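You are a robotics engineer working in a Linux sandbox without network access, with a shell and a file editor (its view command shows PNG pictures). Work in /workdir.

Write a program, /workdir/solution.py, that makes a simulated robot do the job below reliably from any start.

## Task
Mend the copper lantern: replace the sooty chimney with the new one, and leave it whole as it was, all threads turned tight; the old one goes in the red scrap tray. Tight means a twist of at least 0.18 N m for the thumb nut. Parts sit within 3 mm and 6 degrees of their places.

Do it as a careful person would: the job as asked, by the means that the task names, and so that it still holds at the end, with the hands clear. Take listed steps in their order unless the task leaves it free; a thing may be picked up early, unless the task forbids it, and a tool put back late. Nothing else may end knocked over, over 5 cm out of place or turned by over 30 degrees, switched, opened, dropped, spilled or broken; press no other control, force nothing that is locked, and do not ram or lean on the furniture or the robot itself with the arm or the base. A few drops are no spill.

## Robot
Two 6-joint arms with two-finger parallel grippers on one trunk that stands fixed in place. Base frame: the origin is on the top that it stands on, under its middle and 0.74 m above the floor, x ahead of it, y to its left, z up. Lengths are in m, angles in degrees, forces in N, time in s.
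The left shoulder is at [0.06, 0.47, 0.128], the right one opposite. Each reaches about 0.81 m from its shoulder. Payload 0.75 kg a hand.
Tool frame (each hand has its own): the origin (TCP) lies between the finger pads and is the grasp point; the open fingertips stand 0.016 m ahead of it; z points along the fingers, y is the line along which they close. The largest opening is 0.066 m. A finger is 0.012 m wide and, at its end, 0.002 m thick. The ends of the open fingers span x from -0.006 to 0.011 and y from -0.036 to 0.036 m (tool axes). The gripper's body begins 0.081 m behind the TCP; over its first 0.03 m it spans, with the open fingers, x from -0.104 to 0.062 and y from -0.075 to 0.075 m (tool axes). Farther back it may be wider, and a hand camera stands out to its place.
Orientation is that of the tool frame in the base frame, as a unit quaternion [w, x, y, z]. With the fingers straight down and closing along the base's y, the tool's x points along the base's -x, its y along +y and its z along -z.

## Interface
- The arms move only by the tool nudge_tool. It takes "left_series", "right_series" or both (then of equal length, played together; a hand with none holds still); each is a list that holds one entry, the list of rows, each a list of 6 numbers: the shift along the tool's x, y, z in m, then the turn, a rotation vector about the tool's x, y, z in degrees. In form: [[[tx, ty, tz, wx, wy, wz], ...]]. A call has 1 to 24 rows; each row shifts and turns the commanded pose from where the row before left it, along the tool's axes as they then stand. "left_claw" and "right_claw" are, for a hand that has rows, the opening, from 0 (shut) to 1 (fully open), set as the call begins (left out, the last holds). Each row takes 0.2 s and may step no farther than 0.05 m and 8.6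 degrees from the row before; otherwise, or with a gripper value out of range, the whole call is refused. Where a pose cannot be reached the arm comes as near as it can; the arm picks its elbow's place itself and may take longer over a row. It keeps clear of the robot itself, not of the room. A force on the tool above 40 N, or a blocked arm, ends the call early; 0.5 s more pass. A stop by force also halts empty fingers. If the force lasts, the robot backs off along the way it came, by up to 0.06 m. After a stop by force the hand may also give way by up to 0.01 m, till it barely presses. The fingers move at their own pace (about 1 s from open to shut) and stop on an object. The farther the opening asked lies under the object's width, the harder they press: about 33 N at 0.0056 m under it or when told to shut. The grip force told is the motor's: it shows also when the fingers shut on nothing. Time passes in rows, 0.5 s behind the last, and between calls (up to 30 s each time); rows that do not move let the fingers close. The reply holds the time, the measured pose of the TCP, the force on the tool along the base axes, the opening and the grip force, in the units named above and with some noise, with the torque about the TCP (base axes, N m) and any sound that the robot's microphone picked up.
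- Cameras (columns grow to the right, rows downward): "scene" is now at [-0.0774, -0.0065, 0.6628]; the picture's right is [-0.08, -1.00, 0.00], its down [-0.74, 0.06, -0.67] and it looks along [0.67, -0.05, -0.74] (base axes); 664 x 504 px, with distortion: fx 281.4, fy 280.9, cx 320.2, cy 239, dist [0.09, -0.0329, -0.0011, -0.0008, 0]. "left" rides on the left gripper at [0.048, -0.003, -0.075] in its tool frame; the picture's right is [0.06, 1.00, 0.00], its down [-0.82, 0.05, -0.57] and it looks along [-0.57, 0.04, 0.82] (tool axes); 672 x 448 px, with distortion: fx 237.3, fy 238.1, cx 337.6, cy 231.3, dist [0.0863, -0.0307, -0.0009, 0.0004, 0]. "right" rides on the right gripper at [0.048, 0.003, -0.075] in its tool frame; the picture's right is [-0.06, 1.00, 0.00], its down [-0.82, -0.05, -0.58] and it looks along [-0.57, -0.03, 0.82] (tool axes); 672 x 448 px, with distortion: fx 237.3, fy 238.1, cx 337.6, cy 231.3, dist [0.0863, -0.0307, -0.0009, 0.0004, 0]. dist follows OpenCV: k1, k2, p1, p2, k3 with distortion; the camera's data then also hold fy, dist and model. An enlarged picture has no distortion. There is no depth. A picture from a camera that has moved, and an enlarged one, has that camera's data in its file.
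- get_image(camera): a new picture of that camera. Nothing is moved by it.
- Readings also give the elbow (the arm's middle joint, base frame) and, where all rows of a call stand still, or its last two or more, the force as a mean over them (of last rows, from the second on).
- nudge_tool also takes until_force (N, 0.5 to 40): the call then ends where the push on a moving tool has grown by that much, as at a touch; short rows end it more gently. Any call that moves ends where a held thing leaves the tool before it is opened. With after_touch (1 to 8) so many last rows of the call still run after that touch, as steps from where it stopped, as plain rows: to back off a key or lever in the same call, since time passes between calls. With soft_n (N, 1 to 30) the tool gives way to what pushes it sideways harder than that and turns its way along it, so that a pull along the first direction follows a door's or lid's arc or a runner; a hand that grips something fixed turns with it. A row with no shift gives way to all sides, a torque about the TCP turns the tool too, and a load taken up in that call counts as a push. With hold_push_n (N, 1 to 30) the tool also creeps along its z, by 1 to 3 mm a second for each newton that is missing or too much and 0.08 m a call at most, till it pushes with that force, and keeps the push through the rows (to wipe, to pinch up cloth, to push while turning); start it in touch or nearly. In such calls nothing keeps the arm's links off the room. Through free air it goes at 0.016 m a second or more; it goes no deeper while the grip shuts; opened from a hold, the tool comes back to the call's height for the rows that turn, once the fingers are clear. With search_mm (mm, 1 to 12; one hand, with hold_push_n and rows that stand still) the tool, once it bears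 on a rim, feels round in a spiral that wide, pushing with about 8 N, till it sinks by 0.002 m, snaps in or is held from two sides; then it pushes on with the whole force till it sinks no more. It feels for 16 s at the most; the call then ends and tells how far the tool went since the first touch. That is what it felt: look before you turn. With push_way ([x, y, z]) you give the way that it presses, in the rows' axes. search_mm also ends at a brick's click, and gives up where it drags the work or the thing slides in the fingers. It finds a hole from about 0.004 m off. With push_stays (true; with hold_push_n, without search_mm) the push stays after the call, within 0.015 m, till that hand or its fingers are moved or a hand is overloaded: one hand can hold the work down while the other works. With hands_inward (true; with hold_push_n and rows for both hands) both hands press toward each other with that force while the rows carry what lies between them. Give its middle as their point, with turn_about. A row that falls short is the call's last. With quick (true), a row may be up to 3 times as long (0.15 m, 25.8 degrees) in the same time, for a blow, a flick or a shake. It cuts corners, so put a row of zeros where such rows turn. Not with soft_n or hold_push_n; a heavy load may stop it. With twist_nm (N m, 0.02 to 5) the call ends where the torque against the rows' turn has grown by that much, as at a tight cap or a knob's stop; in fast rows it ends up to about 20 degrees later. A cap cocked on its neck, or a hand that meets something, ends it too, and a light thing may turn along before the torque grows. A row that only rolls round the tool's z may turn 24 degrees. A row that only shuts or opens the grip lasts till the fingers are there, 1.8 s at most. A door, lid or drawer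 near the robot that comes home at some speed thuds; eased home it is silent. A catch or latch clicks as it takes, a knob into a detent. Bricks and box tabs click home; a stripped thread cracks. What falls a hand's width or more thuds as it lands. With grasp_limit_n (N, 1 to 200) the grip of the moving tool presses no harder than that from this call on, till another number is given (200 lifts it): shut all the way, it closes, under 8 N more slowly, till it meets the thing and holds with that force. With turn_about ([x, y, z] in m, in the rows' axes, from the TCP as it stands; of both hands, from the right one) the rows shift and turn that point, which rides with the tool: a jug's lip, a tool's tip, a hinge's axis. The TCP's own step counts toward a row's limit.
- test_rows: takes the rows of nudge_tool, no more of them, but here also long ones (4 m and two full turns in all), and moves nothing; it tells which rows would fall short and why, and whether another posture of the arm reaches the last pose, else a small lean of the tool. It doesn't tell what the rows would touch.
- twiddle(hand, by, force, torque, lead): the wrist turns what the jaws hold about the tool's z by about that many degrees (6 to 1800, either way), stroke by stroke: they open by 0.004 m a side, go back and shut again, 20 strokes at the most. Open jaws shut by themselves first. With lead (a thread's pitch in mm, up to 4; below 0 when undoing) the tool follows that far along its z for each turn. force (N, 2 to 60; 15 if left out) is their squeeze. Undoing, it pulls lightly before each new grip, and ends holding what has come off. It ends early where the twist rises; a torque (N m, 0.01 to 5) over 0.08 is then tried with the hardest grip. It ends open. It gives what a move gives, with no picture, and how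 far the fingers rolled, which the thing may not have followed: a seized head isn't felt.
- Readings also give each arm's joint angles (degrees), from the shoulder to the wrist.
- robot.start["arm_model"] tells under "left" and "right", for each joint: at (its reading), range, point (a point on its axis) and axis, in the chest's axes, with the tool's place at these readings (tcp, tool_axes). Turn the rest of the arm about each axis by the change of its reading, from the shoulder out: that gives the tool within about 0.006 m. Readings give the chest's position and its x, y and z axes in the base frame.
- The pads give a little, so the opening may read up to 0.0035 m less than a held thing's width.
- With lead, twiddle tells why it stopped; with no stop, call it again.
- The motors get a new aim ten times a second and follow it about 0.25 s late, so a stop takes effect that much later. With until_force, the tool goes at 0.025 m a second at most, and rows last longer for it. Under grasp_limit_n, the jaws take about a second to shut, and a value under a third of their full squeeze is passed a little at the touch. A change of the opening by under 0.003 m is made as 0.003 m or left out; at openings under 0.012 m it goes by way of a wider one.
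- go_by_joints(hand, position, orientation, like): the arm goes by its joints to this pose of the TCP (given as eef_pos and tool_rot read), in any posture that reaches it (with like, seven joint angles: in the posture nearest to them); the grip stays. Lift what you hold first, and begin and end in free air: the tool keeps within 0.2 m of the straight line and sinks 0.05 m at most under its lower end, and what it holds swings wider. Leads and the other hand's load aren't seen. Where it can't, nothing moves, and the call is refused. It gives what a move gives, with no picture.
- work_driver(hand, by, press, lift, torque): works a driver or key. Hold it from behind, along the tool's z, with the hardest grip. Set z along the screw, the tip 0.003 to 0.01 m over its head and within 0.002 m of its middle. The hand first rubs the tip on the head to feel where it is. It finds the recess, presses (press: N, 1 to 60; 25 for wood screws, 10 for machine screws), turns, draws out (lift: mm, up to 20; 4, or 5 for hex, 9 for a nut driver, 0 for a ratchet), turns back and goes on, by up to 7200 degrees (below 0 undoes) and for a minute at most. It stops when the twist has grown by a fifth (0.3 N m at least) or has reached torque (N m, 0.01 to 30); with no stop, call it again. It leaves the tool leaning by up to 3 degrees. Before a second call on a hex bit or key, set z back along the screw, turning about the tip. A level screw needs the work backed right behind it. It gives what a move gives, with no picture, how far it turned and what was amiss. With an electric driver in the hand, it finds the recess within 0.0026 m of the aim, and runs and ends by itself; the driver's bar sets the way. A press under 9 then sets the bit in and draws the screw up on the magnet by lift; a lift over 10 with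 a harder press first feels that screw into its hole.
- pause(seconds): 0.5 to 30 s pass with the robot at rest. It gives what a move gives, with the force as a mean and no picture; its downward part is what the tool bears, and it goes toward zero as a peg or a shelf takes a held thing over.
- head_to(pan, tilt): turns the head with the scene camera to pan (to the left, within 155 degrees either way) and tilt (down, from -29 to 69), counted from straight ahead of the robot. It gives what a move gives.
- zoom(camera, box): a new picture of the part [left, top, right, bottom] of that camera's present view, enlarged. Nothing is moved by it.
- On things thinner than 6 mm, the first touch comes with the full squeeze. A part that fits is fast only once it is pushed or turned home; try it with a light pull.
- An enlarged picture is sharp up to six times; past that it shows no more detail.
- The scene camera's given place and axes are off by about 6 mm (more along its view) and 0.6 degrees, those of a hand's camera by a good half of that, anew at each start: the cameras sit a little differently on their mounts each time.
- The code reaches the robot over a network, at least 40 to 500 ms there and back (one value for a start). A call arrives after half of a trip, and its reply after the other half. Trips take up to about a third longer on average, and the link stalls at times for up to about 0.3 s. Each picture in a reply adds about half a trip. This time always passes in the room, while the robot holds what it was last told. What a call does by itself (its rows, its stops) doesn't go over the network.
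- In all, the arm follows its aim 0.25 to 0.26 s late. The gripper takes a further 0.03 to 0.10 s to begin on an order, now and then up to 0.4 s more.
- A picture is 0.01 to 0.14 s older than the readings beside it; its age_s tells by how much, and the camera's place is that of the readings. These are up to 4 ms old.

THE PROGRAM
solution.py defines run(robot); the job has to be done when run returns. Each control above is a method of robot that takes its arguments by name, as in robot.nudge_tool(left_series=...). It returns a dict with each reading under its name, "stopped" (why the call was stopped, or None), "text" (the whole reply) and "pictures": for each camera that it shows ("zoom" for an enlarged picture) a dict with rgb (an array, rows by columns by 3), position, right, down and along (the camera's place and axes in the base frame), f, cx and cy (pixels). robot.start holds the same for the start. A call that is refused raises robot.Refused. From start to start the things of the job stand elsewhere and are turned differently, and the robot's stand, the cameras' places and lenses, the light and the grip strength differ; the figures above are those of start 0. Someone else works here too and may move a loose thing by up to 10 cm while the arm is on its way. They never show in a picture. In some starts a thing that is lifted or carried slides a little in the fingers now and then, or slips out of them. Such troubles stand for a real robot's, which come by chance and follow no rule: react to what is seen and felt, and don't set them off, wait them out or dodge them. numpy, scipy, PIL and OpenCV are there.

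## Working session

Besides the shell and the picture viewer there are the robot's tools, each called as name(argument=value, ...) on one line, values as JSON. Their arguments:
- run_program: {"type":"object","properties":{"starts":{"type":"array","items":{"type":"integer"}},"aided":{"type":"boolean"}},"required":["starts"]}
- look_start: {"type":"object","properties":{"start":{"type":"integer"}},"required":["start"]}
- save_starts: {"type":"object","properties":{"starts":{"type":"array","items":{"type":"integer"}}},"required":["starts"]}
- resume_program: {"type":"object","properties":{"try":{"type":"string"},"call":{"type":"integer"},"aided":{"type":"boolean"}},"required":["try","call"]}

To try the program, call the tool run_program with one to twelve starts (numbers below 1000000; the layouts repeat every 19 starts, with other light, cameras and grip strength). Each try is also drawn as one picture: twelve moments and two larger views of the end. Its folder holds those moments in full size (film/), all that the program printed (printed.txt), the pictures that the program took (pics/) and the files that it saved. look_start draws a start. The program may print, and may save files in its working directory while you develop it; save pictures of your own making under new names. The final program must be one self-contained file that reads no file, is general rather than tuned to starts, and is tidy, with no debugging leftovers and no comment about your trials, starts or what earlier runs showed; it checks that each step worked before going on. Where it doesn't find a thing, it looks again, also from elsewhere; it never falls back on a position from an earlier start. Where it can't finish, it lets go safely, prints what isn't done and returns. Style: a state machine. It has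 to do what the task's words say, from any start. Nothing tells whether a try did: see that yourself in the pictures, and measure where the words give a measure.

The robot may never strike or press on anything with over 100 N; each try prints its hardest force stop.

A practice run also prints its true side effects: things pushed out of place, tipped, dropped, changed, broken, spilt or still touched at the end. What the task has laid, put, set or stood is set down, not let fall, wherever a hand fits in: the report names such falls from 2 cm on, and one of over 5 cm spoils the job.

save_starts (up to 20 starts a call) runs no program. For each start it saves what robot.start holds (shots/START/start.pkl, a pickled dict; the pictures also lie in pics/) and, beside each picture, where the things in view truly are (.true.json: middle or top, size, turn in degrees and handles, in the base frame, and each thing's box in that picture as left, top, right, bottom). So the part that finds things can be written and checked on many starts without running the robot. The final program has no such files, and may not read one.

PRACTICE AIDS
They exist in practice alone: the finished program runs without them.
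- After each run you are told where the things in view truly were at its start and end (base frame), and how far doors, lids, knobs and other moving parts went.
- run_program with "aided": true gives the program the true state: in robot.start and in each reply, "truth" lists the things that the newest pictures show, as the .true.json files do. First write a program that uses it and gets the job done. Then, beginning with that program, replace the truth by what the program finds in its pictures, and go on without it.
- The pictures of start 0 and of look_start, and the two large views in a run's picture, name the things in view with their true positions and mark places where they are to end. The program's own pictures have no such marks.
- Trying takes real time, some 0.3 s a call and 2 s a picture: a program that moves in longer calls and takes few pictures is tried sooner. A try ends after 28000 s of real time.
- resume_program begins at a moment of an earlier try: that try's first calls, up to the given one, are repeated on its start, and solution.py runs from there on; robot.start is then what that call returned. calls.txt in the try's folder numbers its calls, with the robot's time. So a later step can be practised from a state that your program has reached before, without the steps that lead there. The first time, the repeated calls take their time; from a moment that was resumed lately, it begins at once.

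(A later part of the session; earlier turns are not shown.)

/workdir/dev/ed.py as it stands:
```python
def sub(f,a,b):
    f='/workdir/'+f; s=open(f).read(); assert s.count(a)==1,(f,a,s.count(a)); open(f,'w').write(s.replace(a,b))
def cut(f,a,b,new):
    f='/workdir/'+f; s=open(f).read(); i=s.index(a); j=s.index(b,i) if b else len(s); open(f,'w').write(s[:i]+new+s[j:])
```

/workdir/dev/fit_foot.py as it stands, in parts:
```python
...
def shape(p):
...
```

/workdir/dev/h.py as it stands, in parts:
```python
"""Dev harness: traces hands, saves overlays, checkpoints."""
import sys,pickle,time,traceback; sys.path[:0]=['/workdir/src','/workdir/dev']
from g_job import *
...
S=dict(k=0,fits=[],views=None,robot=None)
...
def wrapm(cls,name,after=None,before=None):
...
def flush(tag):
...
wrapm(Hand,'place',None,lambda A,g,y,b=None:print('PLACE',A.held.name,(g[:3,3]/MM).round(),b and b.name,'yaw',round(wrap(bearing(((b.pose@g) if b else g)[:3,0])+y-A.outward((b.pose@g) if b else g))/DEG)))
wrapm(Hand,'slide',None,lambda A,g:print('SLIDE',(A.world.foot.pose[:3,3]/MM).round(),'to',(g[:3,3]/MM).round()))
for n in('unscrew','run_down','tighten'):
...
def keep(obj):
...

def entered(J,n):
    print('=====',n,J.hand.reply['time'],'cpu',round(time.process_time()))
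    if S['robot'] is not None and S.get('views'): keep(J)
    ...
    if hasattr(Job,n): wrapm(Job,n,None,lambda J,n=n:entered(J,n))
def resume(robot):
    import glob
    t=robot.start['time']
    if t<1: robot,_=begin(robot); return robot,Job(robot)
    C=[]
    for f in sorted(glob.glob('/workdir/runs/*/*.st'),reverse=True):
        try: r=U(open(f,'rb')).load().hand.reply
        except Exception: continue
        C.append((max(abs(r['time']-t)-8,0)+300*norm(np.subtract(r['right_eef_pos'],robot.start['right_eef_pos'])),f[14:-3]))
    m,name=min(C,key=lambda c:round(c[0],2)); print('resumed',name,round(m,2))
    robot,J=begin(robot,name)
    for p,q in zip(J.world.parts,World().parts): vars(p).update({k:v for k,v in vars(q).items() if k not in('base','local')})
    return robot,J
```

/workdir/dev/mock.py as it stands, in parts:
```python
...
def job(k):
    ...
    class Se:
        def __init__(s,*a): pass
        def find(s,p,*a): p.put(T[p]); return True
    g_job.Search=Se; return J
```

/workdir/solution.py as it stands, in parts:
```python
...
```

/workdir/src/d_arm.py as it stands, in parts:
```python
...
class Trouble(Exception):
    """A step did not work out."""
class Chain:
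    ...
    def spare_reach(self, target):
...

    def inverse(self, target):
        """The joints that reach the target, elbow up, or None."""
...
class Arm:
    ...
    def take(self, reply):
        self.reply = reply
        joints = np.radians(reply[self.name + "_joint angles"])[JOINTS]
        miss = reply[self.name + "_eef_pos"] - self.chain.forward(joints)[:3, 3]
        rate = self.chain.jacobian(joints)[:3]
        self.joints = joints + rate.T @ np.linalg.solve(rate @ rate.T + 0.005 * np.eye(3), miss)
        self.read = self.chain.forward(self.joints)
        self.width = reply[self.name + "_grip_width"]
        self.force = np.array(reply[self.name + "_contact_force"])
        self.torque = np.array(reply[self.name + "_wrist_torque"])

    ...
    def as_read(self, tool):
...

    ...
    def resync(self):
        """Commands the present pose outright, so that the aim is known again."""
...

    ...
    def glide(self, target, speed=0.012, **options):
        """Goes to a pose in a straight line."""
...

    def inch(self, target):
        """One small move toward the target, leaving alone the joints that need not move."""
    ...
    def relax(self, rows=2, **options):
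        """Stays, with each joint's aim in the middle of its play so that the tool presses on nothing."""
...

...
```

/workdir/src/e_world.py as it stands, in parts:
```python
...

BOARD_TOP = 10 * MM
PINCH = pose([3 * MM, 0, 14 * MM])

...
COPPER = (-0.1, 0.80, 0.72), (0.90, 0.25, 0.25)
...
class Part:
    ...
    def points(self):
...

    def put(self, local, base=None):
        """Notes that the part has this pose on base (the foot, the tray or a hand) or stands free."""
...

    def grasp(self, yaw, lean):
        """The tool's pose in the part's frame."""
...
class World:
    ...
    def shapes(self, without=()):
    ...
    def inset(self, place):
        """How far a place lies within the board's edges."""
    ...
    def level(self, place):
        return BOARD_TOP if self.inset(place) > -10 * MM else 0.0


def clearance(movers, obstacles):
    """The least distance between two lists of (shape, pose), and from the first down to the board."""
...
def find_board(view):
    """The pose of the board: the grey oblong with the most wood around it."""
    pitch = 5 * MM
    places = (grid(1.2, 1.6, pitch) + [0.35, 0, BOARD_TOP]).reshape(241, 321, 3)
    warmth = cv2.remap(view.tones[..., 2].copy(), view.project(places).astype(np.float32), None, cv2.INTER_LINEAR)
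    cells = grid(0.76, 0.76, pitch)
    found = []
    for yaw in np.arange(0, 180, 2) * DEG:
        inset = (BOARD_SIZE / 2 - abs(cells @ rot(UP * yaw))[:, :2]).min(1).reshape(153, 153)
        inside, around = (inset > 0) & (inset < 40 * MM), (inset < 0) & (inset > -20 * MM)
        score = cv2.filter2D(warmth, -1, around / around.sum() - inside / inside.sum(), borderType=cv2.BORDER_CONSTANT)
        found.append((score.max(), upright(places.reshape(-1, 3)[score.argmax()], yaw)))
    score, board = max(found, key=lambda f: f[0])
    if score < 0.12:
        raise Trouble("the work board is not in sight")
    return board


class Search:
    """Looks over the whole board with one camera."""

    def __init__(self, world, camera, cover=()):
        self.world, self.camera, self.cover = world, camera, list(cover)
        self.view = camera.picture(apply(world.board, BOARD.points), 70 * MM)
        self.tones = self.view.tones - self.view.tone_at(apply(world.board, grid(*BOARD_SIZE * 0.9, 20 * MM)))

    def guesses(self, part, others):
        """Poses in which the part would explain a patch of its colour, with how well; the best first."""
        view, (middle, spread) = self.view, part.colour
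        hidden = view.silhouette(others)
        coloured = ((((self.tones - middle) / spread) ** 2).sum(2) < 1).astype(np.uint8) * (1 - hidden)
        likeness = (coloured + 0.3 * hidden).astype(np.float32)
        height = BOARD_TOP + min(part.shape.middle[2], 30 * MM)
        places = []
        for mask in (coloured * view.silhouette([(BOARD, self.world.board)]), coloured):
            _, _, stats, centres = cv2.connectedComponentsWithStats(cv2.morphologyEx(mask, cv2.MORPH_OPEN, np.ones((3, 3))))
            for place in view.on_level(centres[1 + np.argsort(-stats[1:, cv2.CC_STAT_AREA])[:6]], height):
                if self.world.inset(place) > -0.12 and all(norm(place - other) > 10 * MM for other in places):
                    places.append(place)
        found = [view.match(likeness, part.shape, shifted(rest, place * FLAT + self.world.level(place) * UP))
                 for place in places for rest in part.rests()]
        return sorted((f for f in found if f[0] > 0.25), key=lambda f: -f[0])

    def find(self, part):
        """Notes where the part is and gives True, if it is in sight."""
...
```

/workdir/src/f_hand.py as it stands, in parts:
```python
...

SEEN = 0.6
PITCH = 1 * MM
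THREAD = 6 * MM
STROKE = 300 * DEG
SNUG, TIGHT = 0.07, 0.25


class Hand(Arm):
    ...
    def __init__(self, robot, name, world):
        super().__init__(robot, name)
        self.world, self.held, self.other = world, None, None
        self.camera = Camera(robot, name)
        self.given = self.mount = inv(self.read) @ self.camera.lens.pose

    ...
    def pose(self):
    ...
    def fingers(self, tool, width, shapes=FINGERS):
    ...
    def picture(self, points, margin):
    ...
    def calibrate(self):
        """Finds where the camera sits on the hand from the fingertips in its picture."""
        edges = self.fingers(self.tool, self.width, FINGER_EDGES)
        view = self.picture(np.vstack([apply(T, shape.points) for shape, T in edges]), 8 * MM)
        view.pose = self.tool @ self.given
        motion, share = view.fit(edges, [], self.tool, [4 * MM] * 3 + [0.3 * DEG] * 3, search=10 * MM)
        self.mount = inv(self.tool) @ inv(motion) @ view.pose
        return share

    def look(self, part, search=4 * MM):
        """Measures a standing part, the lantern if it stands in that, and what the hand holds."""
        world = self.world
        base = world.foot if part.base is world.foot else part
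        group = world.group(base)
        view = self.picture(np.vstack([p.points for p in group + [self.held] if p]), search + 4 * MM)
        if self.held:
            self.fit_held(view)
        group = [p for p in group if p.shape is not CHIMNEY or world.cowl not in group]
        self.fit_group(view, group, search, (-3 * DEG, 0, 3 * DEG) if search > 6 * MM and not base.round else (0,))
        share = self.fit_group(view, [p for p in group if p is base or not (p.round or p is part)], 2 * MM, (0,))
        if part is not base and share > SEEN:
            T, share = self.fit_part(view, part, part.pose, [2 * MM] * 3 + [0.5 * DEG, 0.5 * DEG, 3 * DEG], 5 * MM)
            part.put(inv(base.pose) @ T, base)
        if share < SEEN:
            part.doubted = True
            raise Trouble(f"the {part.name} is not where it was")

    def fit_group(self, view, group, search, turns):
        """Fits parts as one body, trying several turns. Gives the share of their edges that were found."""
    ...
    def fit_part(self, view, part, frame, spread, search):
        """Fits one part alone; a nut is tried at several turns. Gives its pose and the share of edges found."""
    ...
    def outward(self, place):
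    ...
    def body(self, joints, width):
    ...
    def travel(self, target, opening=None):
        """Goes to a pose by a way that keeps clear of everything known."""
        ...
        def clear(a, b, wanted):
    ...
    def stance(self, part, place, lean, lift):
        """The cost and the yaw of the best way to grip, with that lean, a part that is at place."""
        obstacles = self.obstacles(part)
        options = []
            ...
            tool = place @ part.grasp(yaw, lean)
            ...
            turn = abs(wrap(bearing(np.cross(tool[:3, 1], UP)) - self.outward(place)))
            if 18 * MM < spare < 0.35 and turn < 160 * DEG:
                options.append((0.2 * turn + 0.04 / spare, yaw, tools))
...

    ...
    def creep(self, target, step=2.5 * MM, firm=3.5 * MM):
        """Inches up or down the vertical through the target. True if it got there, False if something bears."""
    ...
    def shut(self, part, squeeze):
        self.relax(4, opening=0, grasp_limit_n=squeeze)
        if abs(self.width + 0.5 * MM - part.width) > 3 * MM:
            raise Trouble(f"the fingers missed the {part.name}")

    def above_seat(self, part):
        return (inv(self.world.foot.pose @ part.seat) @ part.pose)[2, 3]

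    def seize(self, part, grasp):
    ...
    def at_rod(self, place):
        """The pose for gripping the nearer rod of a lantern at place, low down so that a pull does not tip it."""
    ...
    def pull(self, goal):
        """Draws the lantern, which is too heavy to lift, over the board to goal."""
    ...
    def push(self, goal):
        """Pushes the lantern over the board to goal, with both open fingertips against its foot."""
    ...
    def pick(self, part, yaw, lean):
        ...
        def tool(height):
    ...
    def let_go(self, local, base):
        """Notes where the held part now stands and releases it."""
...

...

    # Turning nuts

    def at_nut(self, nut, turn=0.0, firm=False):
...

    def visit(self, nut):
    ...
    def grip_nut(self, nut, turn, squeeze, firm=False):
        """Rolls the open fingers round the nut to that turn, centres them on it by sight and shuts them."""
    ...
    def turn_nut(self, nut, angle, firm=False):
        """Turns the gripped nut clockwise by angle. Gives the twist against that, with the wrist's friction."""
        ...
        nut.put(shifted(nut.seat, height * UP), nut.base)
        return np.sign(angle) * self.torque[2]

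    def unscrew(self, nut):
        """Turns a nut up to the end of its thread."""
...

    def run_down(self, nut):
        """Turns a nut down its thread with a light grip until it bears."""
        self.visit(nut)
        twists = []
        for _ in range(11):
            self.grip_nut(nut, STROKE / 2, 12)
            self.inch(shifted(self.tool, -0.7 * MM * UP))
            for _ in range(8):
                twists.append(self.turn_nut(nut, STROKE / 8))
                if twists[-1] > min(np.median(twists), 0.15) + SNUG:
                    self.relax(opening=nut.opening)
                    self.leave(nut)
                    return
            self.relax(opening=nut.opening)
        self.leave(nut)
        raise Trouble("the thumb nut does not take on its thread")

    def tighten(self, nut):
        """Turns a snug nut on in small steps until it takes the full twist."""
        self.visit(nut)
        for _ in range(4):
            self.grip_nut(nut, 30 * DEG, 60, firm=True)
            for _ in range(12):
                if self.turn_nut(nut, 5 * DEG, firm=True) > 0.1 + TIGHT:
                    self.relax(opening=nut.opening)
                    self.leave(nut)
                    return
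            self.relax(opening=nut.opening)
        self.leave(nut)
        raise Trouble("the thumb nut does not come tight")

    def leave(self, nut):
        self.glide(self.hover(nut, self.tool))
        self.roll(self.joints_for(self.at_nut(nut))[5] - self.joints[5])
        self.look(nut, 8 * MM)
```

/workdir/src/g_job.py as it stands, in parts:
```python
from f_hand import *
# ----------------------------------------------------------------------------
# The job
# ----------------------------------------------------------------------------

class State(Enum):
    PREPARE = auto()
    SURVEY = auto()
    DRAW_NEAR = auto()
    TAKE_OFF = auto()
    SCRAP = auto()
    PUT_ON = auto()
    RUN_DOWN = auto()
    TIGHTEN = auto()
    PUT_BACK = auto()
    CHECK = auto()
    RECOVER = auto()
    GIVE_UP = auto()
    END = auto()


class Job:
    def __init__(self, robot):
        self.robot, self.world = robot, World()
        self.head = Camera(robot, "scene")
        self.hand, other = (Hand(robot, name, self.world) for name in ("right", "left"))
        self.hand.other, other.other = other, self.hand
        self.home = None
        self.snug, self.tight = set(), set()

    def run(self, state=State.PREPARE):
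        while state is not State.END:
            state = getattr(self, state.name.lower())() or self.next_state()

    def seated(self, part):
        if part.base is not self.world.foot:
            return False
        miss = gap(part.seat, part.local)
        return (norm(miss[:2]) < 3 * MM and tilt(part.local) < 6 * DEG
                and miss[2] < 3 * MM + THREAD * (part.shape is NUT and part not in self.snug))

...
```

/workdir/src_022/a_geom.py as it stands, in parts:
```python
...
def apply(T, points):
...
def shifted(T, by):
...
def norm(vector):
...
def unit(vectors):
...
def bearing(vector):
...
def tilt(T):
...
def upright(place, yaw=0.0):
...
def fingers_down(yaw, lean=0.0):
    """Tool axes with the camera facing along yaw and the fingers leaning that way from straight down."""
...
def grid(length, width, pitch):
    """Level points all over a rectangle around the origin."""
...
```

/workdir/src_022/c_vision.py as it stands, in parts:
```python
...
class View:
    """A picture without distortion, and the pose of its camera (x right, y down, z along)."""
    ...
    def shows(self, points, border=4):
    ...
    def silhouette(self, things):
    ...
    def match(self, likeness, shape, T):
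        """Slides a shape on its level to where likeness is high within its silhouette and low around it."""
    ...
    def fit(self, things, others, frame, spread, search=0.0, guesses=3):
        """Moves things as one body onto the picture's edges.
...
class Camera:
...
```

```bash
cd /workdir; python - <<'E'
import sys; sys.path[:0]=['/workdir/dev']
from ed import *
f='src/f_hand.py'
sub(f,'SEEN = 0.6\n','SEEN = 0.57\n')
cut(f,'        self.fit_group(view, group, search, (-3','        if part is not base and','''        share = self.fit_group(view, group, search, (-3 * DEG, 0, 3 * DEG) if search > 6 * MM and not base.round else (0,))
        if share > SEEN:
            share = self.fit_group(view, [p for p in group if p is base or not (p.round or p is part)], 2 * MM, (0,))
''')
sub(f,'''        self.mount = inv(self.tool) @ inv(motion) @ view.pose
        return share
''','''        if share < SEEN:
            raise Trouble("the hand's camera does not show the fingertips")
        self.mount = inv(self.tool) @ inv(motion) @ view.pose
''')
sub(f,'''            if 18 * MM < spare < 0.35 and turn < 160 * DEG:''','''            if (6 if self.held else 18) * MM < spare < 0.35 and turn < 160 * DEG:''')
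sub(f,'''        self.world, self.held, self.other = world, None, None
''','''        self.world, self.held, self.other = world, None, None
        self.gripping = False
''')
sub(f,'''        self.relax(4, opening=0, grasp_limit_n=squeeze)
        if abs(self.width + 0.5 * MM - part.width) > 3 * MM:
            raise Trouble(f"the fingers missed the {part.name}")
''','''        self.relax(4, opening=0, grasp_limit_n=squeeze)
        if not self.feels(part):
            raise Trouble(f"the fingers missed the {part.name}")

    def feels(self, part):
        return abs(self.width + 0.5 * MM - part.width) < 3 * MM
''')
sub(f,'''        self.gripping = False
''','')
sub(f,'''    # Turning nuts
''','''    def back_off(self):
        """Gets clear after a mishap, keeping hold of a part that is still between the fingers."""
        self.take(self.robot.pause(seconds=0.5))
        if self.held and not self.feels(self.held):
            self.held.put(None)
            self.held = None
        self.resync()
        if not self.held:
            self.relax(opening=max(self.width + 10 * MM * (self.squeeze > 3), 30 * MM))
        rise = min(0.25 - self.tool[2, 3], 40 * MM + (self.held.lift if self.held else 0))
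        for way in (UP if self.held else -self.tool[:3, 2], unit(UP - unit(self.tool[:3, 3] - self.chain.shoulder))):
            target = shifted(self.tool, rise * way)
            if rise > 0 and self.chain.inverse(self.as_read(target)) is not None:
                self.glide(target, 8 * MM)
                break

    # Turning nuts
''')
cut(f,'    def run_down(','    def leave(','''    def run_down(self, nut):
        """Turns a nut down its thread with a light grip until it bears. Gives the twist that it ran with."""
        self.visit(nut)
        twists, bears = [], False
        for _ in range(11):
            self.grip_nut(nut, STROKE / 2, 12)
            self.inch(shifted(self.tool, -0.7 * MM * UP))
            left = STROKE
            while left > 0 and not bears:
                angle = min(left, 30 * DEG if self.above_seat(nut) < 1.3 * PITCH else STROKE / 4)
                twists.append(self.turn_nut(nut, angle))
                left -= angle + 1e-6
                limit = min(np.median(twists), 0.16) + SNUG
                bears = twists[-1] > limit and self.turn_nut(nut, 4 * DEG) > limit
            self.relax(opening=nut.opening)
            if bears:
                break
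        self.leave(nut)
        if not bears:
            raise Trouble("the thumb nut does not take on its thread")
        return limit - SNUG

    def tighten(self, nut, drag):
        """Turns a snug nut on in small steps until it takes the full twist beyond drag, the twist of free running."""
        self.visit(nut)
        twist = 0.0
        for _ in range(4):
            self.grip_nut(nut, 30 * DEG, 60, firm=True)
            for _ in range(15):
                twist = self.turn_nut(nut, (2 if twist > 0.6 * TIGHT else 4) * DEG, firm=True) - drag
                if twist > TIGHT:
                    break
            self.relax()
            self.relax(opening=nut.opening)
            if twist > TIGHT:
                break
        self.leave(nut)
        return twist

''')
sub(f,'''        return np.sign(angle) * self.torque[2]
''','''        return np.sign(angle) * (self.torque[2] + WRIST_STIFFNESS * (self.aim[5] - self.joints[5])) / 2
''')
sub(f,'SNUG, TIGHT = 0.07, 0.25\n','SNUG, TIGHT = 0.07, 0.24\nWRIST_STIFFNESS = 0.18 / DEG\n')
sub('src/d_arm.py','''        self.width = reply[self.name + "_grip_width"]
''','''        self.width, self.squeeze = reply[self.name + "_grip_width"], reply[self.name + "_gripper_force"]
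''')

f='src/e_world.py'
sub(f,'''        return BOARD_TOP if self.inset(place) > -10 * MM else 0.0
''','''        """The height at which a thing rests at that place."""
        return BOARD_TOP + TRAY_FLOOR if self.in_tray(place) else BOARD_TOP * (self.inset(place) > -10 * MM)

    def in_tray(self, place):
        return self.tray.known and np.all(abs(apply(inv(self.tray.pose), place)[:2]) < TRAY.points.max(0)[:2] - 8 * MM)
''')
sub(f,'BOARD_TOP = 10 * MM\n','BOARD_TOP, TRAY_FLOOR = 10 * MM, 4 * MM\n')
cut(f,'    def guesses(','        height = BOARD_TOP +','''    def patches(self, part, others):
        """Where the part's colour shows, and where other things would hide it."""
        middle, spread = part.colour
        hidden = self.view.silhouette([thing for thing in others if thing[0] is not TRAY or part.colour is COPPER])
        return ((((self.tones - middle) / spread) ** 2).sum(2) < 1).astype(np.uint8) * (1 - hidden), hidden

    def misses(self, part):
        """Whether the part's place is in plain view and the part is not there."""
        coloured, hidden = self.patches(part, self.world.shapes(without=[part]) + self.cover)
        inside = self.view.silhouette([(part.shape, part.pose)])
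        if (inside * hidden).sum() >= 0.4 * inside.sum() or not self.view.shows(part.points).all():
            return False
        score, T = self.view.match((coloured + 0.3 * hidden).astype(np.float32), part.shape, part.pose)
        return score < 0.2 or norm(gap(part.pose, T)[:2]) > 20 * MM

    def guesses(self, part, others):
        """Poses in which the part would explain a patch of its colour, with how well; the best first."""
        view = self.view
        coloured, hidden = self.patches(part, others)
        likeness = (coloured + 0.3 * hidden).astype(np.float32)
''')
open('/workdir/src/g_job.py','w').write('''from f_hand import *
# ----------------------------------------------------------------------------
# The job
# ----------------------------------------------------------------------------

MOST_STEPS, MOST_TRIES = 160, 5


class State(Enum):
    PREPARE = auto()
    SURVEY = auto()
    DECIDE = auto()
    DRAW_NEAR = auto()
    TAKE_OFF = auto()
    SET_ASIDE = auto()
    SCRAP = auto()
    PUT_ON = auto()
    RUN_DOWN = auto()
    TIGHTEN = auto()
    PUT_BACK = auto()
    CHECK = auto()
    RECOVER = auto()
    GIVE_UP = auto()
    END = auto()


class Job:
    """The state machine. Each state is a method that gives the next state; most go back to DECIDE."""

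    def __init__(self, robot):
        self.robot, self.world = robot, World()
        self.head = Camera(robot, "scene")
        self.hand, other = (Hand(robot, name, self.world) for name in ("right", "left"))
        self.hand.other, other.other = other, self.hand
        self.ready = False
        self.home = None
        self.drags = {}
        self.tightened = []
        self.troubles = Counter()

    def run(self, state=State.PREPARE):
        steps = 0
        while state is not State.END:
            steps += 1
            try:
                state = getattr(self, state.name.lower())() if steps < MOST_STEPS else self.give_up()
            except (Trouble, self.robot.Refused) as trouble:
                print(f"{state.name}: {trouble}")
                self.troubles[str(trouble)] += 1
                hopeless = self.troubles[str(trouble)] >= MOST_TRIES or sum(self.troubles.values()) >= 5 * MOST_TRIES
                state = State.GIVE_UP if hopeless else State.RECOVER

    # States

    def prepare(self):
        """Takes both arms out of the head's view, finds the board and readies the arm that is nearer to it."""
        hands = self.hand, self.hand.other
        for hand in hands:
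            self.park(hand)
        boards = (find_board(self.turn_head(pan)) for pan in (0, -35, 35))
        self.world.board = next((board for board in boards if board is not None), None)
        if self.world.board is None:
            raise Trouble("the work board is not in sight")
        self.hand = min(hands, key=lambda hand: norm(hand.chain.shoulder - self.world.board[:3, 3]))
        self.hand.resync()
        self.hand.calibrate()
        self.ready = True
        return State.SURVEY

    def survey(self):
        """Finds all loose things anew: with the head, and what that misses with the hand's camera from several sides."""
        world, hand, foot = self.world, self.hand, self.world.foot
        self.park(hand)
        sought = [part for part in world.parts if part.base is None or part.doubted]
        for part in sought:
            part.put(None)
        search = Search(world, self.head)
        seen = [part for part in sought if search.find(part)]
        if foot.known:
            self.inspect(seen)
        for x in (0.0, 0.17, -0.17):
            if not all(part.known for part in sought):
                self.overlook(apply(world.board, [x, 0, 0]), 0.33, 0.13)
                search = Search(world, hand, hand.fingers(hand.tool, hand.width))
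                for part in sought:
                    if not part.known and not search.find(part) and foot.known and part is not world.tray:
                        self.seek_in_lantern(part)
        if world.old.known and world.old.base is None and world.in_tray(apply(world.old.pose, CHIMNEY.middle)):
            world.old.put(inv(world.tray.pose) @ world.old.pose, world.tray)
        for part in sought:
            if not part.known and part is not world.old:
                raise Trouble(f"the {part.name} is nowhere to be seen")
        return State.DECIDE

    def decide(self):
        world, held = self.world, self.hand.held
        self.glance()
        part, in_the_way = self.next_part()
        slack = self.next_slack()
        if held:
            return State.SCRAP if held is world.old else State.PUT_ON if held is part and not in_the_way else State.SET_ASIDE
        if (part or slack) and not self.handy(world.foot.pose, 32 * MM):
            return State.DRAW_NEAR
        if in_the_way:
            return State.TAKE_OFF
        if world.old.known and world.old.base is not world.tray:
            return State.SCRAP
        if any(self.seated(nut) and nut not in self.drags for nut in world.nuts):
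            return State.RUN_DOWN
        if part:
            return State.PUT_ON
        if slack:
            return State.TIGHTEN
        return State.PUT_BACK if self.away() else State.CHECK

    def draw_near(self):
        """Slides the lantern to a nearby free place within good reach, out of the way to the farthest thing."""
        world, hand = self.world, self.hand
        start, obstacles = world.foot.pose, hand.obstacles(world.foot)
        out = unit((start[:3, 3] - hand.chain.shoulder) * FLAT)
        far = unit(max(((p.pose[:3, 3] - hand.chain.shoulder) * FLAT for p in (world.new, world.tray)), key=norm))

        def cost(shift):
            off_line = abs(np.cross(far, start[:3, 3] + shift - hand.chain.shoulder)[2])
            return norm(shift) + norm(np.cross(out, shift)) + 2 * max(0.0, 25 * MM - off_line)

        def room(place):
            joints = hand.chain.inverse(hand.as_read(hand.at_rod(place) @ pose([0, 0, -15 * MM])))
            if joints is None:
                return 0.0
            return clearance(hand.body(joints, world.foot.opening) + [(FOOT, shifted(place, 20 * MM * UP))], obstacles)

        def free(shift):
            return (self.handy(shifted(start, shift), 48 * MM) and world.inset(start[:3, 3] + shift) > 85 * MM
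                    and all(room(shifted(start, share * shift)) > (4 + 14 * share) * MM for share in (1, 0.75, 0.5, 0.25)))

        shift = next(filter(free, sorted(grid(0.4, 0.4, 10 * MM), key=cost)), None)
        if shift is None:
            raise Trouble("the lantern cannot be brought within reach")
        if self.home is None:
            self.home = start
        hand.pull(shifted(start, shift))
        return State.SURVEY

    def take_off(self):
        part = self.next_part()[1][-1]
        if part.shape is NUT:
            self.drags.pop(part, None)
            self.tightened.clear()
            self.hand.unscrew(part)
        return self.set_aside(part)

    def set_aside(self, part=None):
        part = part or self.hand.held
        if not self.move(part, self.spots(part)):
            raise Trouble(f"there is no way to set the {part.name} aside")
        return State.DECIDE

    def scrap(self):
        return self.deliver(self.world.old, self.tray_spots(), self.world.tray)

    def put_on(self):
        part = self.next_part()[0]
        return self.deliver(part, [part.seat], self.world.foot)

    def run_down(self):
        nut = next(nut for nut in self.world.nuts if self.seated(nut) and nut not in self.drags)
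        self.drags[nut] = self.hand.run_down(nut)
        return State.DECIDE

    def tighten(self):
        nut = self.next_slack()
        if self.hand.tighten(nut, self.drags[nut]) < TIGHT:
            del self.drags[nut]
            raise Trouble("a thumb nut does not come tight")
        self.tightened.append(nut)
        return State.DECIDE

    def put_back(self):
        self.hand.push(self.home)
        return State.SURVEY

    def check(self):
        """Looks the finished work over."""
        self.world.old.doubted = True
        self.survey()
        if not self.world.old.known:
            raise Trouble("the sooty chimney is nowhere to be seen")
        if self.undone():
            return State.DECIDE
        self.park(self.hand)
        print("The lantern is mended.")
        return State.END

    def recover(self):
        self.hand.back_off()
        return State.SURVEY if self.ready else State.PREPARE

    def give_up(self):
        hand = self.hand
        for step in (hand.back_off, lambda: hand.held and self.set_aside(), hand.unload, lambda: self.park(hand)):
            try:
                step()
            except (Trouble, self.robot.Refused) as trouble:
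                print(f"GIVE_UP: {trouble}")
        print("Not done: " + ("; ".join(self.undone()) or "the last check") + ".")
        return State.END

    # How far the work is

    def seated(self, part):
        if part.base is not self.world.foot:
            return False
        miss = gap(part.seat, part.local)
        return (norm(miss[:2]) < 4 * MM and tilt(part.local) < 6 * DEG
                and miss[2] < 3 * MM + THREAD * (part.shape is NUT and part not in self.drags))

    def next_part(self):
        """The lowest part that is not in its place, and the parts that have to come off the lantern for it."""
        world = self.world
        stack = [world.new, world.globe, world.cowl, world.yoke]
        for k, part in enumerate(stack + world.nuts):
            if not self.seated(part):
                over = (stack + world.nuts)[k:] if part in stack else [part]
                return part, [p for p in over if p.base is world.foot]
        return None, []

    def next_slack(self):
        """The nut to tighten next: one, the other, and the first once more, as the yoke settles."""
        near, far = self.world.nuts
        return (far, near, far, None)[len(self.tightened)]

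    def away(self):
        foot = self.world.foot
        return self.home is not None and not (foot.known and norm(gap(foot.pose, self.home)[:2]) < 25 * MM)

    def undone(self):
        world = self.world
        left = [f"the {p.name} is not in its place" for p in [world.new] + world.parts[4:] if not self.seated(p)]
        left += ["the thumb nuts are not tightened"] * (self.next_slack() is not None)
        left += ["the sooty chimney is not in the tray"] * (world.old.base is not world.tray)
        return left + ["the lantern is not back where it stood"] * self.away()

    # Looking around

    def park(self, hand):
        hand.travel(pose(hand.chain.shoulder * FLAT + [0.22, 0, 0.36], fingers_down(0)))

    def turn_head(self, pan):
        self.robot.head_to(pan=pan, tilt=55)
        self.head.lens = View(self.robot.get_image(camera="scene")["pictures"]["scene"])
        return self.head.lens

    def overlook(self, place, height, short=0.0):
        """Takes the hand to that height over a place, or that far short of it."""
        hand = self.hand
        way = (place - hand.chain.shoulder) * FLAT
        reach = np.clip(norm(way) - short, 0.15, np.sqrt(0.565 ** 2 - (height + 0.08) ** 2))
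        hand.travel(pose(place + height * UP + unit(way) * reach - way, fingers_down(bearing(way))))

    def inspect(self, seen):
        """Looks at the lantern from above, and corrects the places that the head saw by what that shows."""
        hand, foot = self.hand, self.world.foot
        before = foot.pose
        self.overlook(before[:3, 3], 0.235 + (hand.held.grip + 15 * MM if hand.held else 0))
        hand.look(foot, 30 * MM)
        hand.look(foot)
        for part in seen:
            if part is not foot:
                part.put(shifted(part.pose, (foot.pose - before)[:3, 3]))

    def seek_in_lantern(self, part):
        """Notes a part as being in the lantern if the hand's camera shows it at or on the rim of its seat."""
        hand, foot = self.hand, self.world.foot
        if any(norm(gap(other.local, part.seat)[:3]) < 12 * MM and other.shape is part.shape for other in self.world.group(foot)[1:]):
            return
        part.put(part.seat, foot)
        view = hand.picture(np.vstack([foot.points, part.points]), 15 * MM)
        hand.fit_group(view, [foot], 20 * MM, (0,))
        fits = []
        for height in (0, part.entry / 2, part.entry):
            part.put(shifted(part.seat, height * UP), foot)
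            fits.append(hand.fit_part(view, part, part.pose, [2 * MM] * 3 + [1 * DEG, 1 * DEG, 3 * DEG], 4 * MM))
        T, share = max(fits, key=lambda fit: fit[1])
        part.put(*((inv(foot.pose) @ T, foot) if share > 0.72 else (None,)))

    def glance(self):
        """Checks with the head that the loose things which it can see stand where they were."""
        hand = self.hand
        search = Search(self.world, self.head, hand.body(hand.joints, hand.width))
        for part in self.world.parts:
            if part.base is None and part.known and search.misses(part):
                search.find(part)

    # Moving parts

    def handy(self, place, spare):
        """Whether the hand reaches both nuts from straight above, with that much to spare, of a lantern at place."""
        return all(self.hand.chain.spare_reach(place @ nut.seat @ nut.grasp(0, 0)) > spare for nut in self.world.nuts)

    def spots(self, part):
        """Free places on the board within easy reach, the best first."""
        world = self.world
        taken = np.vstack([apply(T, shape.points) for shape, T in self.hand.obstacles(part)])
        taken = cKDTree(taken[taken[:, 2] < 0.2, :2])
        places = apply(world.board, grid(*BOARD_SIZE - 2 * (part.shape.radius * (not part.round) * 0.7 + 40 * MM), 15 * MM))
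        room = taken.query(places[:, :2])[0] - np.linalg.norm(part.shape.points[:, :2], axis=1).max()
        reach = np.linalg.norm((places - self.hand.chain.shoulder) * FLAT, axis=1)
        off_lantern = np.linalg.norm((places - world.foot.pose[:3, 3]) * FLAT, axis=1)
        off_mast = np.linalg.norm(places * FLAT, axis=1)
        cost = (abs(reach - 0.37) + 6 * np.maximum(0.06 - room, 0) + 4 * np.maximum(reach - 0.48, 0)
                + 3 * np.maximum(0.17 - off_lantern, 0) + 3 * np.maximum(0.2 - off_mast, 0))
        chosen = []
        for k in np.argsort(cost):
            if room[k] > 20 * MM and all(norm(places[k] - other) > 35 * MM for other in chosen):
                chosen.append(places[k])
        return [upright(place, self.hand.outward(pose(place))) for place in chosen[:12]]

    def tray_spots(self):
        """Places on the tray's floor, those that the board supports and that are nearest first."""
        tray = self.world.tray.pose

        def cost(place):
            place = apply(tray, place)
            return norm(place - self.hand.chain.shoulder) + 3 * max(0.0, 20 * MM - self.world.inset(place))

        return [pose(place + TRAY_FLOOR * UP) for place in sorted(grid(64 * MM, 36 * MM, 25 * MM), key=cost)[:4]]

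    def move(self, part, goals, base=None):
        """Picks a part up, or sets it down if it is held, for one of these poses on base, the earlier the better.

        Gives False if no grip suits both ends of its way.
        """
        hand, world = self.hand, self.world
        leans = np.radians(range(0, 11 if world.foot in (base, part.base) else 66, 5))
        if hand.held:
            leans = [lean for lean in [np.arctan2(-part.local[0, 2], -part.local[2, 2])] if abs(lean) < leans[-1] + 8 * DEG]
        least, plan = np.inf, None
        for lean in leans:
            cost = 3 * lean + (lean > 2 * DEG)
            if cost < least:
                here, yaw = (0.0, None) if hand.held else hand.stance(part, part.pose, lean, part.lift if part.base else 0)
                for rank, goal in enumerate(goals):
                    if cost + here + 0.3 * rank < least:
                        there, turn = hand.stance(part, base.pose @ goal if base else goal, lean, part.lift if base else 0)
                        if cost + here + 0.3 * rank + there < least:
                            least, plan = cost + here + 0.3 * rank + there, (yaw, lean, goal, turn)
        if plan:
            yaw, lean, goal, turn = plan
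            if hand.held:
                hand.place(goal, turn, base)
                hand.look(part, 10 * MM)
            else:
                hand.pick(part, yaw, lean)
        return plan is not None

    def deliver(self, part, goals, base):
        """Takes a part on toward a pose on base, by way of the board if one grip won't do."""
        return State.DECIDE if self.move(part, goals, base) else self.set_aside(part)


def run(robot):
    Job(robot).run()
''')
cut('src/e_world.py','    if score < 0.12:','\n\nclass Search','    return board if score > 0.12 else None\n')
sub('src/e_world.py','the grey oblong with the most wood around it."""','the grey oblong with the most wood around it, or None."""')
f='src/f_hand.py'
sub(f,'''    # Turning nuts
''','''    def unload(self):
        """Lowers a part that is still held onto whatever is under it, and lets go."""
        if self.held:
            self.creep(pose(self.tool[:3, 3] * FLAT, self.tool), 5 * MM, 6 * MM)
            self.let_go(self.held.pose, None)

    # Turning nuts
''')
sub(f,'''        """Measures a standing part, the lantern if it stands in that, and what the hand holds."""
        world = self.world
        base = world.foot if part.base is world.foot else part
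''','''        """Measures a standing part, the lantern or tray if it stands in one, and what the hand holds."""
        world = self.world
        base = part.base or part
''')
sub(f,'''        group = [p for p in group if p.shape is not CHIMNEY or world.cowl not in group]
''','''        if base is world.tray or world.cowl in group:
            group = [p for p in group if p.shape is not CHIMNEY]
''')
E
grep -n "others = " src/f_hand.py
```

```text
70:        others = self.world.shapes(without=group) + self.fingers(self.tool, self.width)
96:        others = self.world.shapes(without=[part]) + self.fingers(self.tool, self.width)
```

```bash
cd /workdir; python - <<'E'
import sys; sys.path[:0]=['/workdir/dev']
from ed import *
f='src/f_hand.py'
sub(f,'(6 if self.held else 18)','(12 if self.held else 18)')
sub(f,'[0.5 * DEG, 0.5 * DEG, 3 * DEG], 5 * MM)','[0.5 * DEG, 0.5 * DEG, 3 * DEG], 6 * MM)')
f='src/g_job.py'
sub(f,'''        for part in sought:
            part.put(None)
''','''        strays = [part for part in sought if part.entry and (not part.known or part.base is foot)]
        for part in sought:
            part.put(None)
''')
sub(f,'''            self.inspect(seen)
''','''            self.inspect(seen)
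            for part in strays:
                self.seek_in_lantern(part)
''')
sub(f,'''                    if not part.known and not search.find(part) and foot.known and part is not world.tray:
                        self.seek_in_lantern(part)
''','''                    if not part.known:
                        search.find(part)
''')
cut(f,'        if any(norm(gap(other.local','    def glance','''        if any(np.allclose(other.seat, part.seat) and other.shape is part.shape for other in self.world.group(foot)):
            return
        elsewhere = part.local
        view = hand.picture(apply(foot.pose @ part.seat, part.shape.points), 20 * MM)
        fits = []
        for height in (0, part.entry / 2, part.entry):
            part.put(shifted(part.seat, height * UP), foot)
            fits.append(hand.fit_part(view, part, part.pose, [2 * MM] * 3 + [1 * DEG, 1 * DEG, 3 * DEG], 4 * MM))
        T, share = max(fits, key=lambda fit: fit[1])
        if share > 0.72:
            part.put(inv(foot.pose) @ T, foot)
        else:
            part.put(elsewhere)

''')
sub(f,'''        if held:
            return State.SCRAP if held is world.old else State.PUT_ON if held is part and not in_the_way else State.SET_ASIDE
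''','''        if held and (held.doubted or in_the_way or held not in (part, world.old)):
            return State.SET_ASIDE
        if held:
            return State.PUT_ON if held is part else State.SCRAP
''')
sub(f,'if part.base is None or part.doubted]','if (part.base is None or part.doubted) and part is not hand.held]')
sub(f,'''        self.hand.back_off()
        return State.SURVEY if self.ready else State.PREPARE
''','''        """Gets clear and looks around; a part that is still held is then set down and taken anew."""
        self.hand.back_off()
        self.regrip = self.hand.held is not None
        return State.SURVEY if self.ready else State.PREPARE
''')
sub(f,'''        if held and (held.doubted or in_the_way or held not in (part, world.old)):
''','''        if held and (self.regrip or in_the_way or held not in (part, world.old)):
            self.regrip = False
''')
sub(f,'        self.ready = False\n','        self.ready = self.regrip = False\n')
cut('dev/h.py','def entered','def resume','''def entered(J):
    flush('-')
    if S['robot'] is not None and S.get('views'): keep(J)
wrapm(Job,'decide',lambda J,r:print('=====',r and r.name,J.hand.reply['time'],'cpu',round(time.process_time())),entered)
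for n in('survey','recover','give_up'): wrapm(Job,n,None,lambda J,n=n:print('=====',n,J.hand.reply['time']))
wrapm(Search,'misses',lambda s,r,p:r and print('MISSES',p.name))
wrapm(Hand,'turn_nut',lambda A,r,n,a,firm=False:r is not None and print('    twist',round(a/DEG),round(r,3),'h',round(A.above_seat(n)/MM,2)))
''')
sub('dev/h.py',"wrapm(Hand,'slide',None,","for n in('pull','push'): wrapm(Hand,n,None,")
sub('dev/h.py',"if k not in('base','local')})","if k not in('base','local','doubted')})\n    for k,v in dict(ready=True,regrip=False,drags={},tightened=[],troubles=Counter()).items(): vars(J).setdefault(k,v)")
sub('dev/mock.py',"        def find(s,p,*a): p.put(T[p]); return True","""        def misses(s,p): T.update({q:q.pose for q in W.parts if q.known}); return False
        def find(s,p,*a): p.put(T[p]); return True
    sv=J.survey
    def survey(): T.update({q:q.pose for q in W.parts if q.known}); return sv()
    J.survey=survey""")
E
cat > build.py <<'E'
import glob,re,sys
out=[]
for f in sorted(glob.glob('/workdir/src/[a-g]_*.py')):
    out.append(re.sub(r'^from [a-g]_\w+ import \*\n','',open(f).read(),flags=re.M).strip('\n'))
open(sys.argv[1] if len(sys.argv)>1 else '/workdir/solution.py','w').write('\n\n\n'.join(out)+'\n')
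E
cat > full.py <<'E'
import sys; sys.path[:0]=['/workdir/dev']
from h import *
def run(robot):
    robot,J=resume(robot)
    try: J.run(State.DECIDE if J.ready else State.PREPARE)
    except Exception: flush('end'); print(traceback.format_exc()[-1500:])
E
(python dev/mk.py 8 2>&1 | tail -12) & (python dev/mk.py 13 2>&1 | tail -22); wait
```

```text
PLACE sooty chimney [-32.  18.   4.] scrap tray yaw 3
PICK new chimney [266. 103.  10.] yaw 0 lean 20
PLACE new chimney [ 172. -221.   10.] None yaw 0
PICK new chimney [ 172. -221.   10.] yaw -30 lean 0
PLACE new chimney [ 0.  0. 38.] lantern yaw 11
PICK globe [ 223. -336.   10.] yaw 0 lean 0
PLACE globe [ 0.  0. 38.] lantern yaw 1
PICK cowl [ 414. -145.   10.] yaw 0 lean 0
PLACE cowl [  0.   0. 122.] lantern yaw 1
PICK yoke [  90. -181.   10.] yaw 0 lean 0
PLACE yoke [  0.   0. 162.] lantern yaw -19
PICK thumb nut [ 256. -241.   10.] yaw 0 lean 0
PLACE thumb nut [-50.   0. 167.] lantern yaw -1
RUN_DOWN -50
PICK thumb nut [ 340. -220.   10.] yaw 0 lean 0
PLACE thumb nut [ 50.   0. 167.] lantern yaw 3
RUN_DOWN 50
TIGHTEN 50
TIGHTEN -50
TIGHTEN 50
The lantern is mended.
13 calls 560 moves 13 leans ['5', '20'] cpu 67 
PICK thumb nut [ 279. -279.   10.] yaw 0 lean 0
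PLACE thumb nut [-50.   0. 167.] lantern yaw -4
RUN_DOWN -50
PICK thumb nut [ 123. -165.   10.] yaw 0 lean 0
PLACE thumb nut [ 50.   0. 167.] lantern yaw -1
RUN_DOWN 50
TIGHTEN 50
TIGHTEN -50
TIGHTEN 50
SLIDE [ 290. -105.   10.] to [290. -35.  10.]
The lantern is mended.
8 calls 576 moves 13 leans ['40'] cpu 78 
```

```bash
cd /workdir; cp solution.py dev/slide_test.py; cp full.py solution.py
```

```text
(no output)
```

resume_program(try="022_start13", call=354, aided=true)

```text
start 13: the program ran to its end; ended at 1440 s after 725 calls; force stops 0; side effects: none; picture: runs/027_start13/film.png
truly, at the start (base frame, m): new chimney middle [0.266, 0.103, 0.046], turned -159.0 degrees; ribbed amber globe middle [0.255, -0.071, 0.093], turned 45.0 degrees; copper cowl middle [0.255, -0.071, 0.152], turned 45.0 degrees; brass yoke middle [0.255, -0.071, 0.189], turned 45.0 degrees; thumb nut middle [0.219, -0.106, 0.184], turned 45.0 degrees; thumb nut middle [0.29, -0.035, 0.184], turned 45.0 degrees; sooty chimney middle [0.255, -0.071, 0.084], turned 45.0 degrees; scrap top [0.417, 0.011, 0.014], turned 114.0 degrees; lantern foot middle [0.255, -0.071, 0.1], turned 45.0 degrees; red scrap tray middle [0.417, 0.011, 0.023], turned 114.0 degrees; grey work board middle [0.283, -0.099, 0.005], turned 45.0 degrees; lantern leaflet middle [0.285, 0.393, 0.133], turned 51.0 degrees
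truly, at the end (base frame, m): new chimney middle [0.227, -0.065, 0.084], turned -176.0 degrees; ribbed amber globe middle [0.226, -0.065, 0.093], turned 28.0 degrees; copper cowl middle [0.226, -0.065, 0.152], turned 25.0 degrees; brass yoke middle [0.225, -0.066, 0.191], turned 23.0 degrees; thumb nut middle [0.181, -0.085, 0.181], turned 100.0 degrees; thumb nut middle [0.329, -0.229, 0.018], turned -35.0 degrees; sooty chimney middle [0.417, -0.024, 0.05], turned 13.0 degrees; scrap top [0.417, 0.011, 0.014], turned 114.0 degrees; lantern leaflet middle [0.285, 0.393, 0.133], turned 51.0 degrees
resumed 022_start13/354 0.18
```

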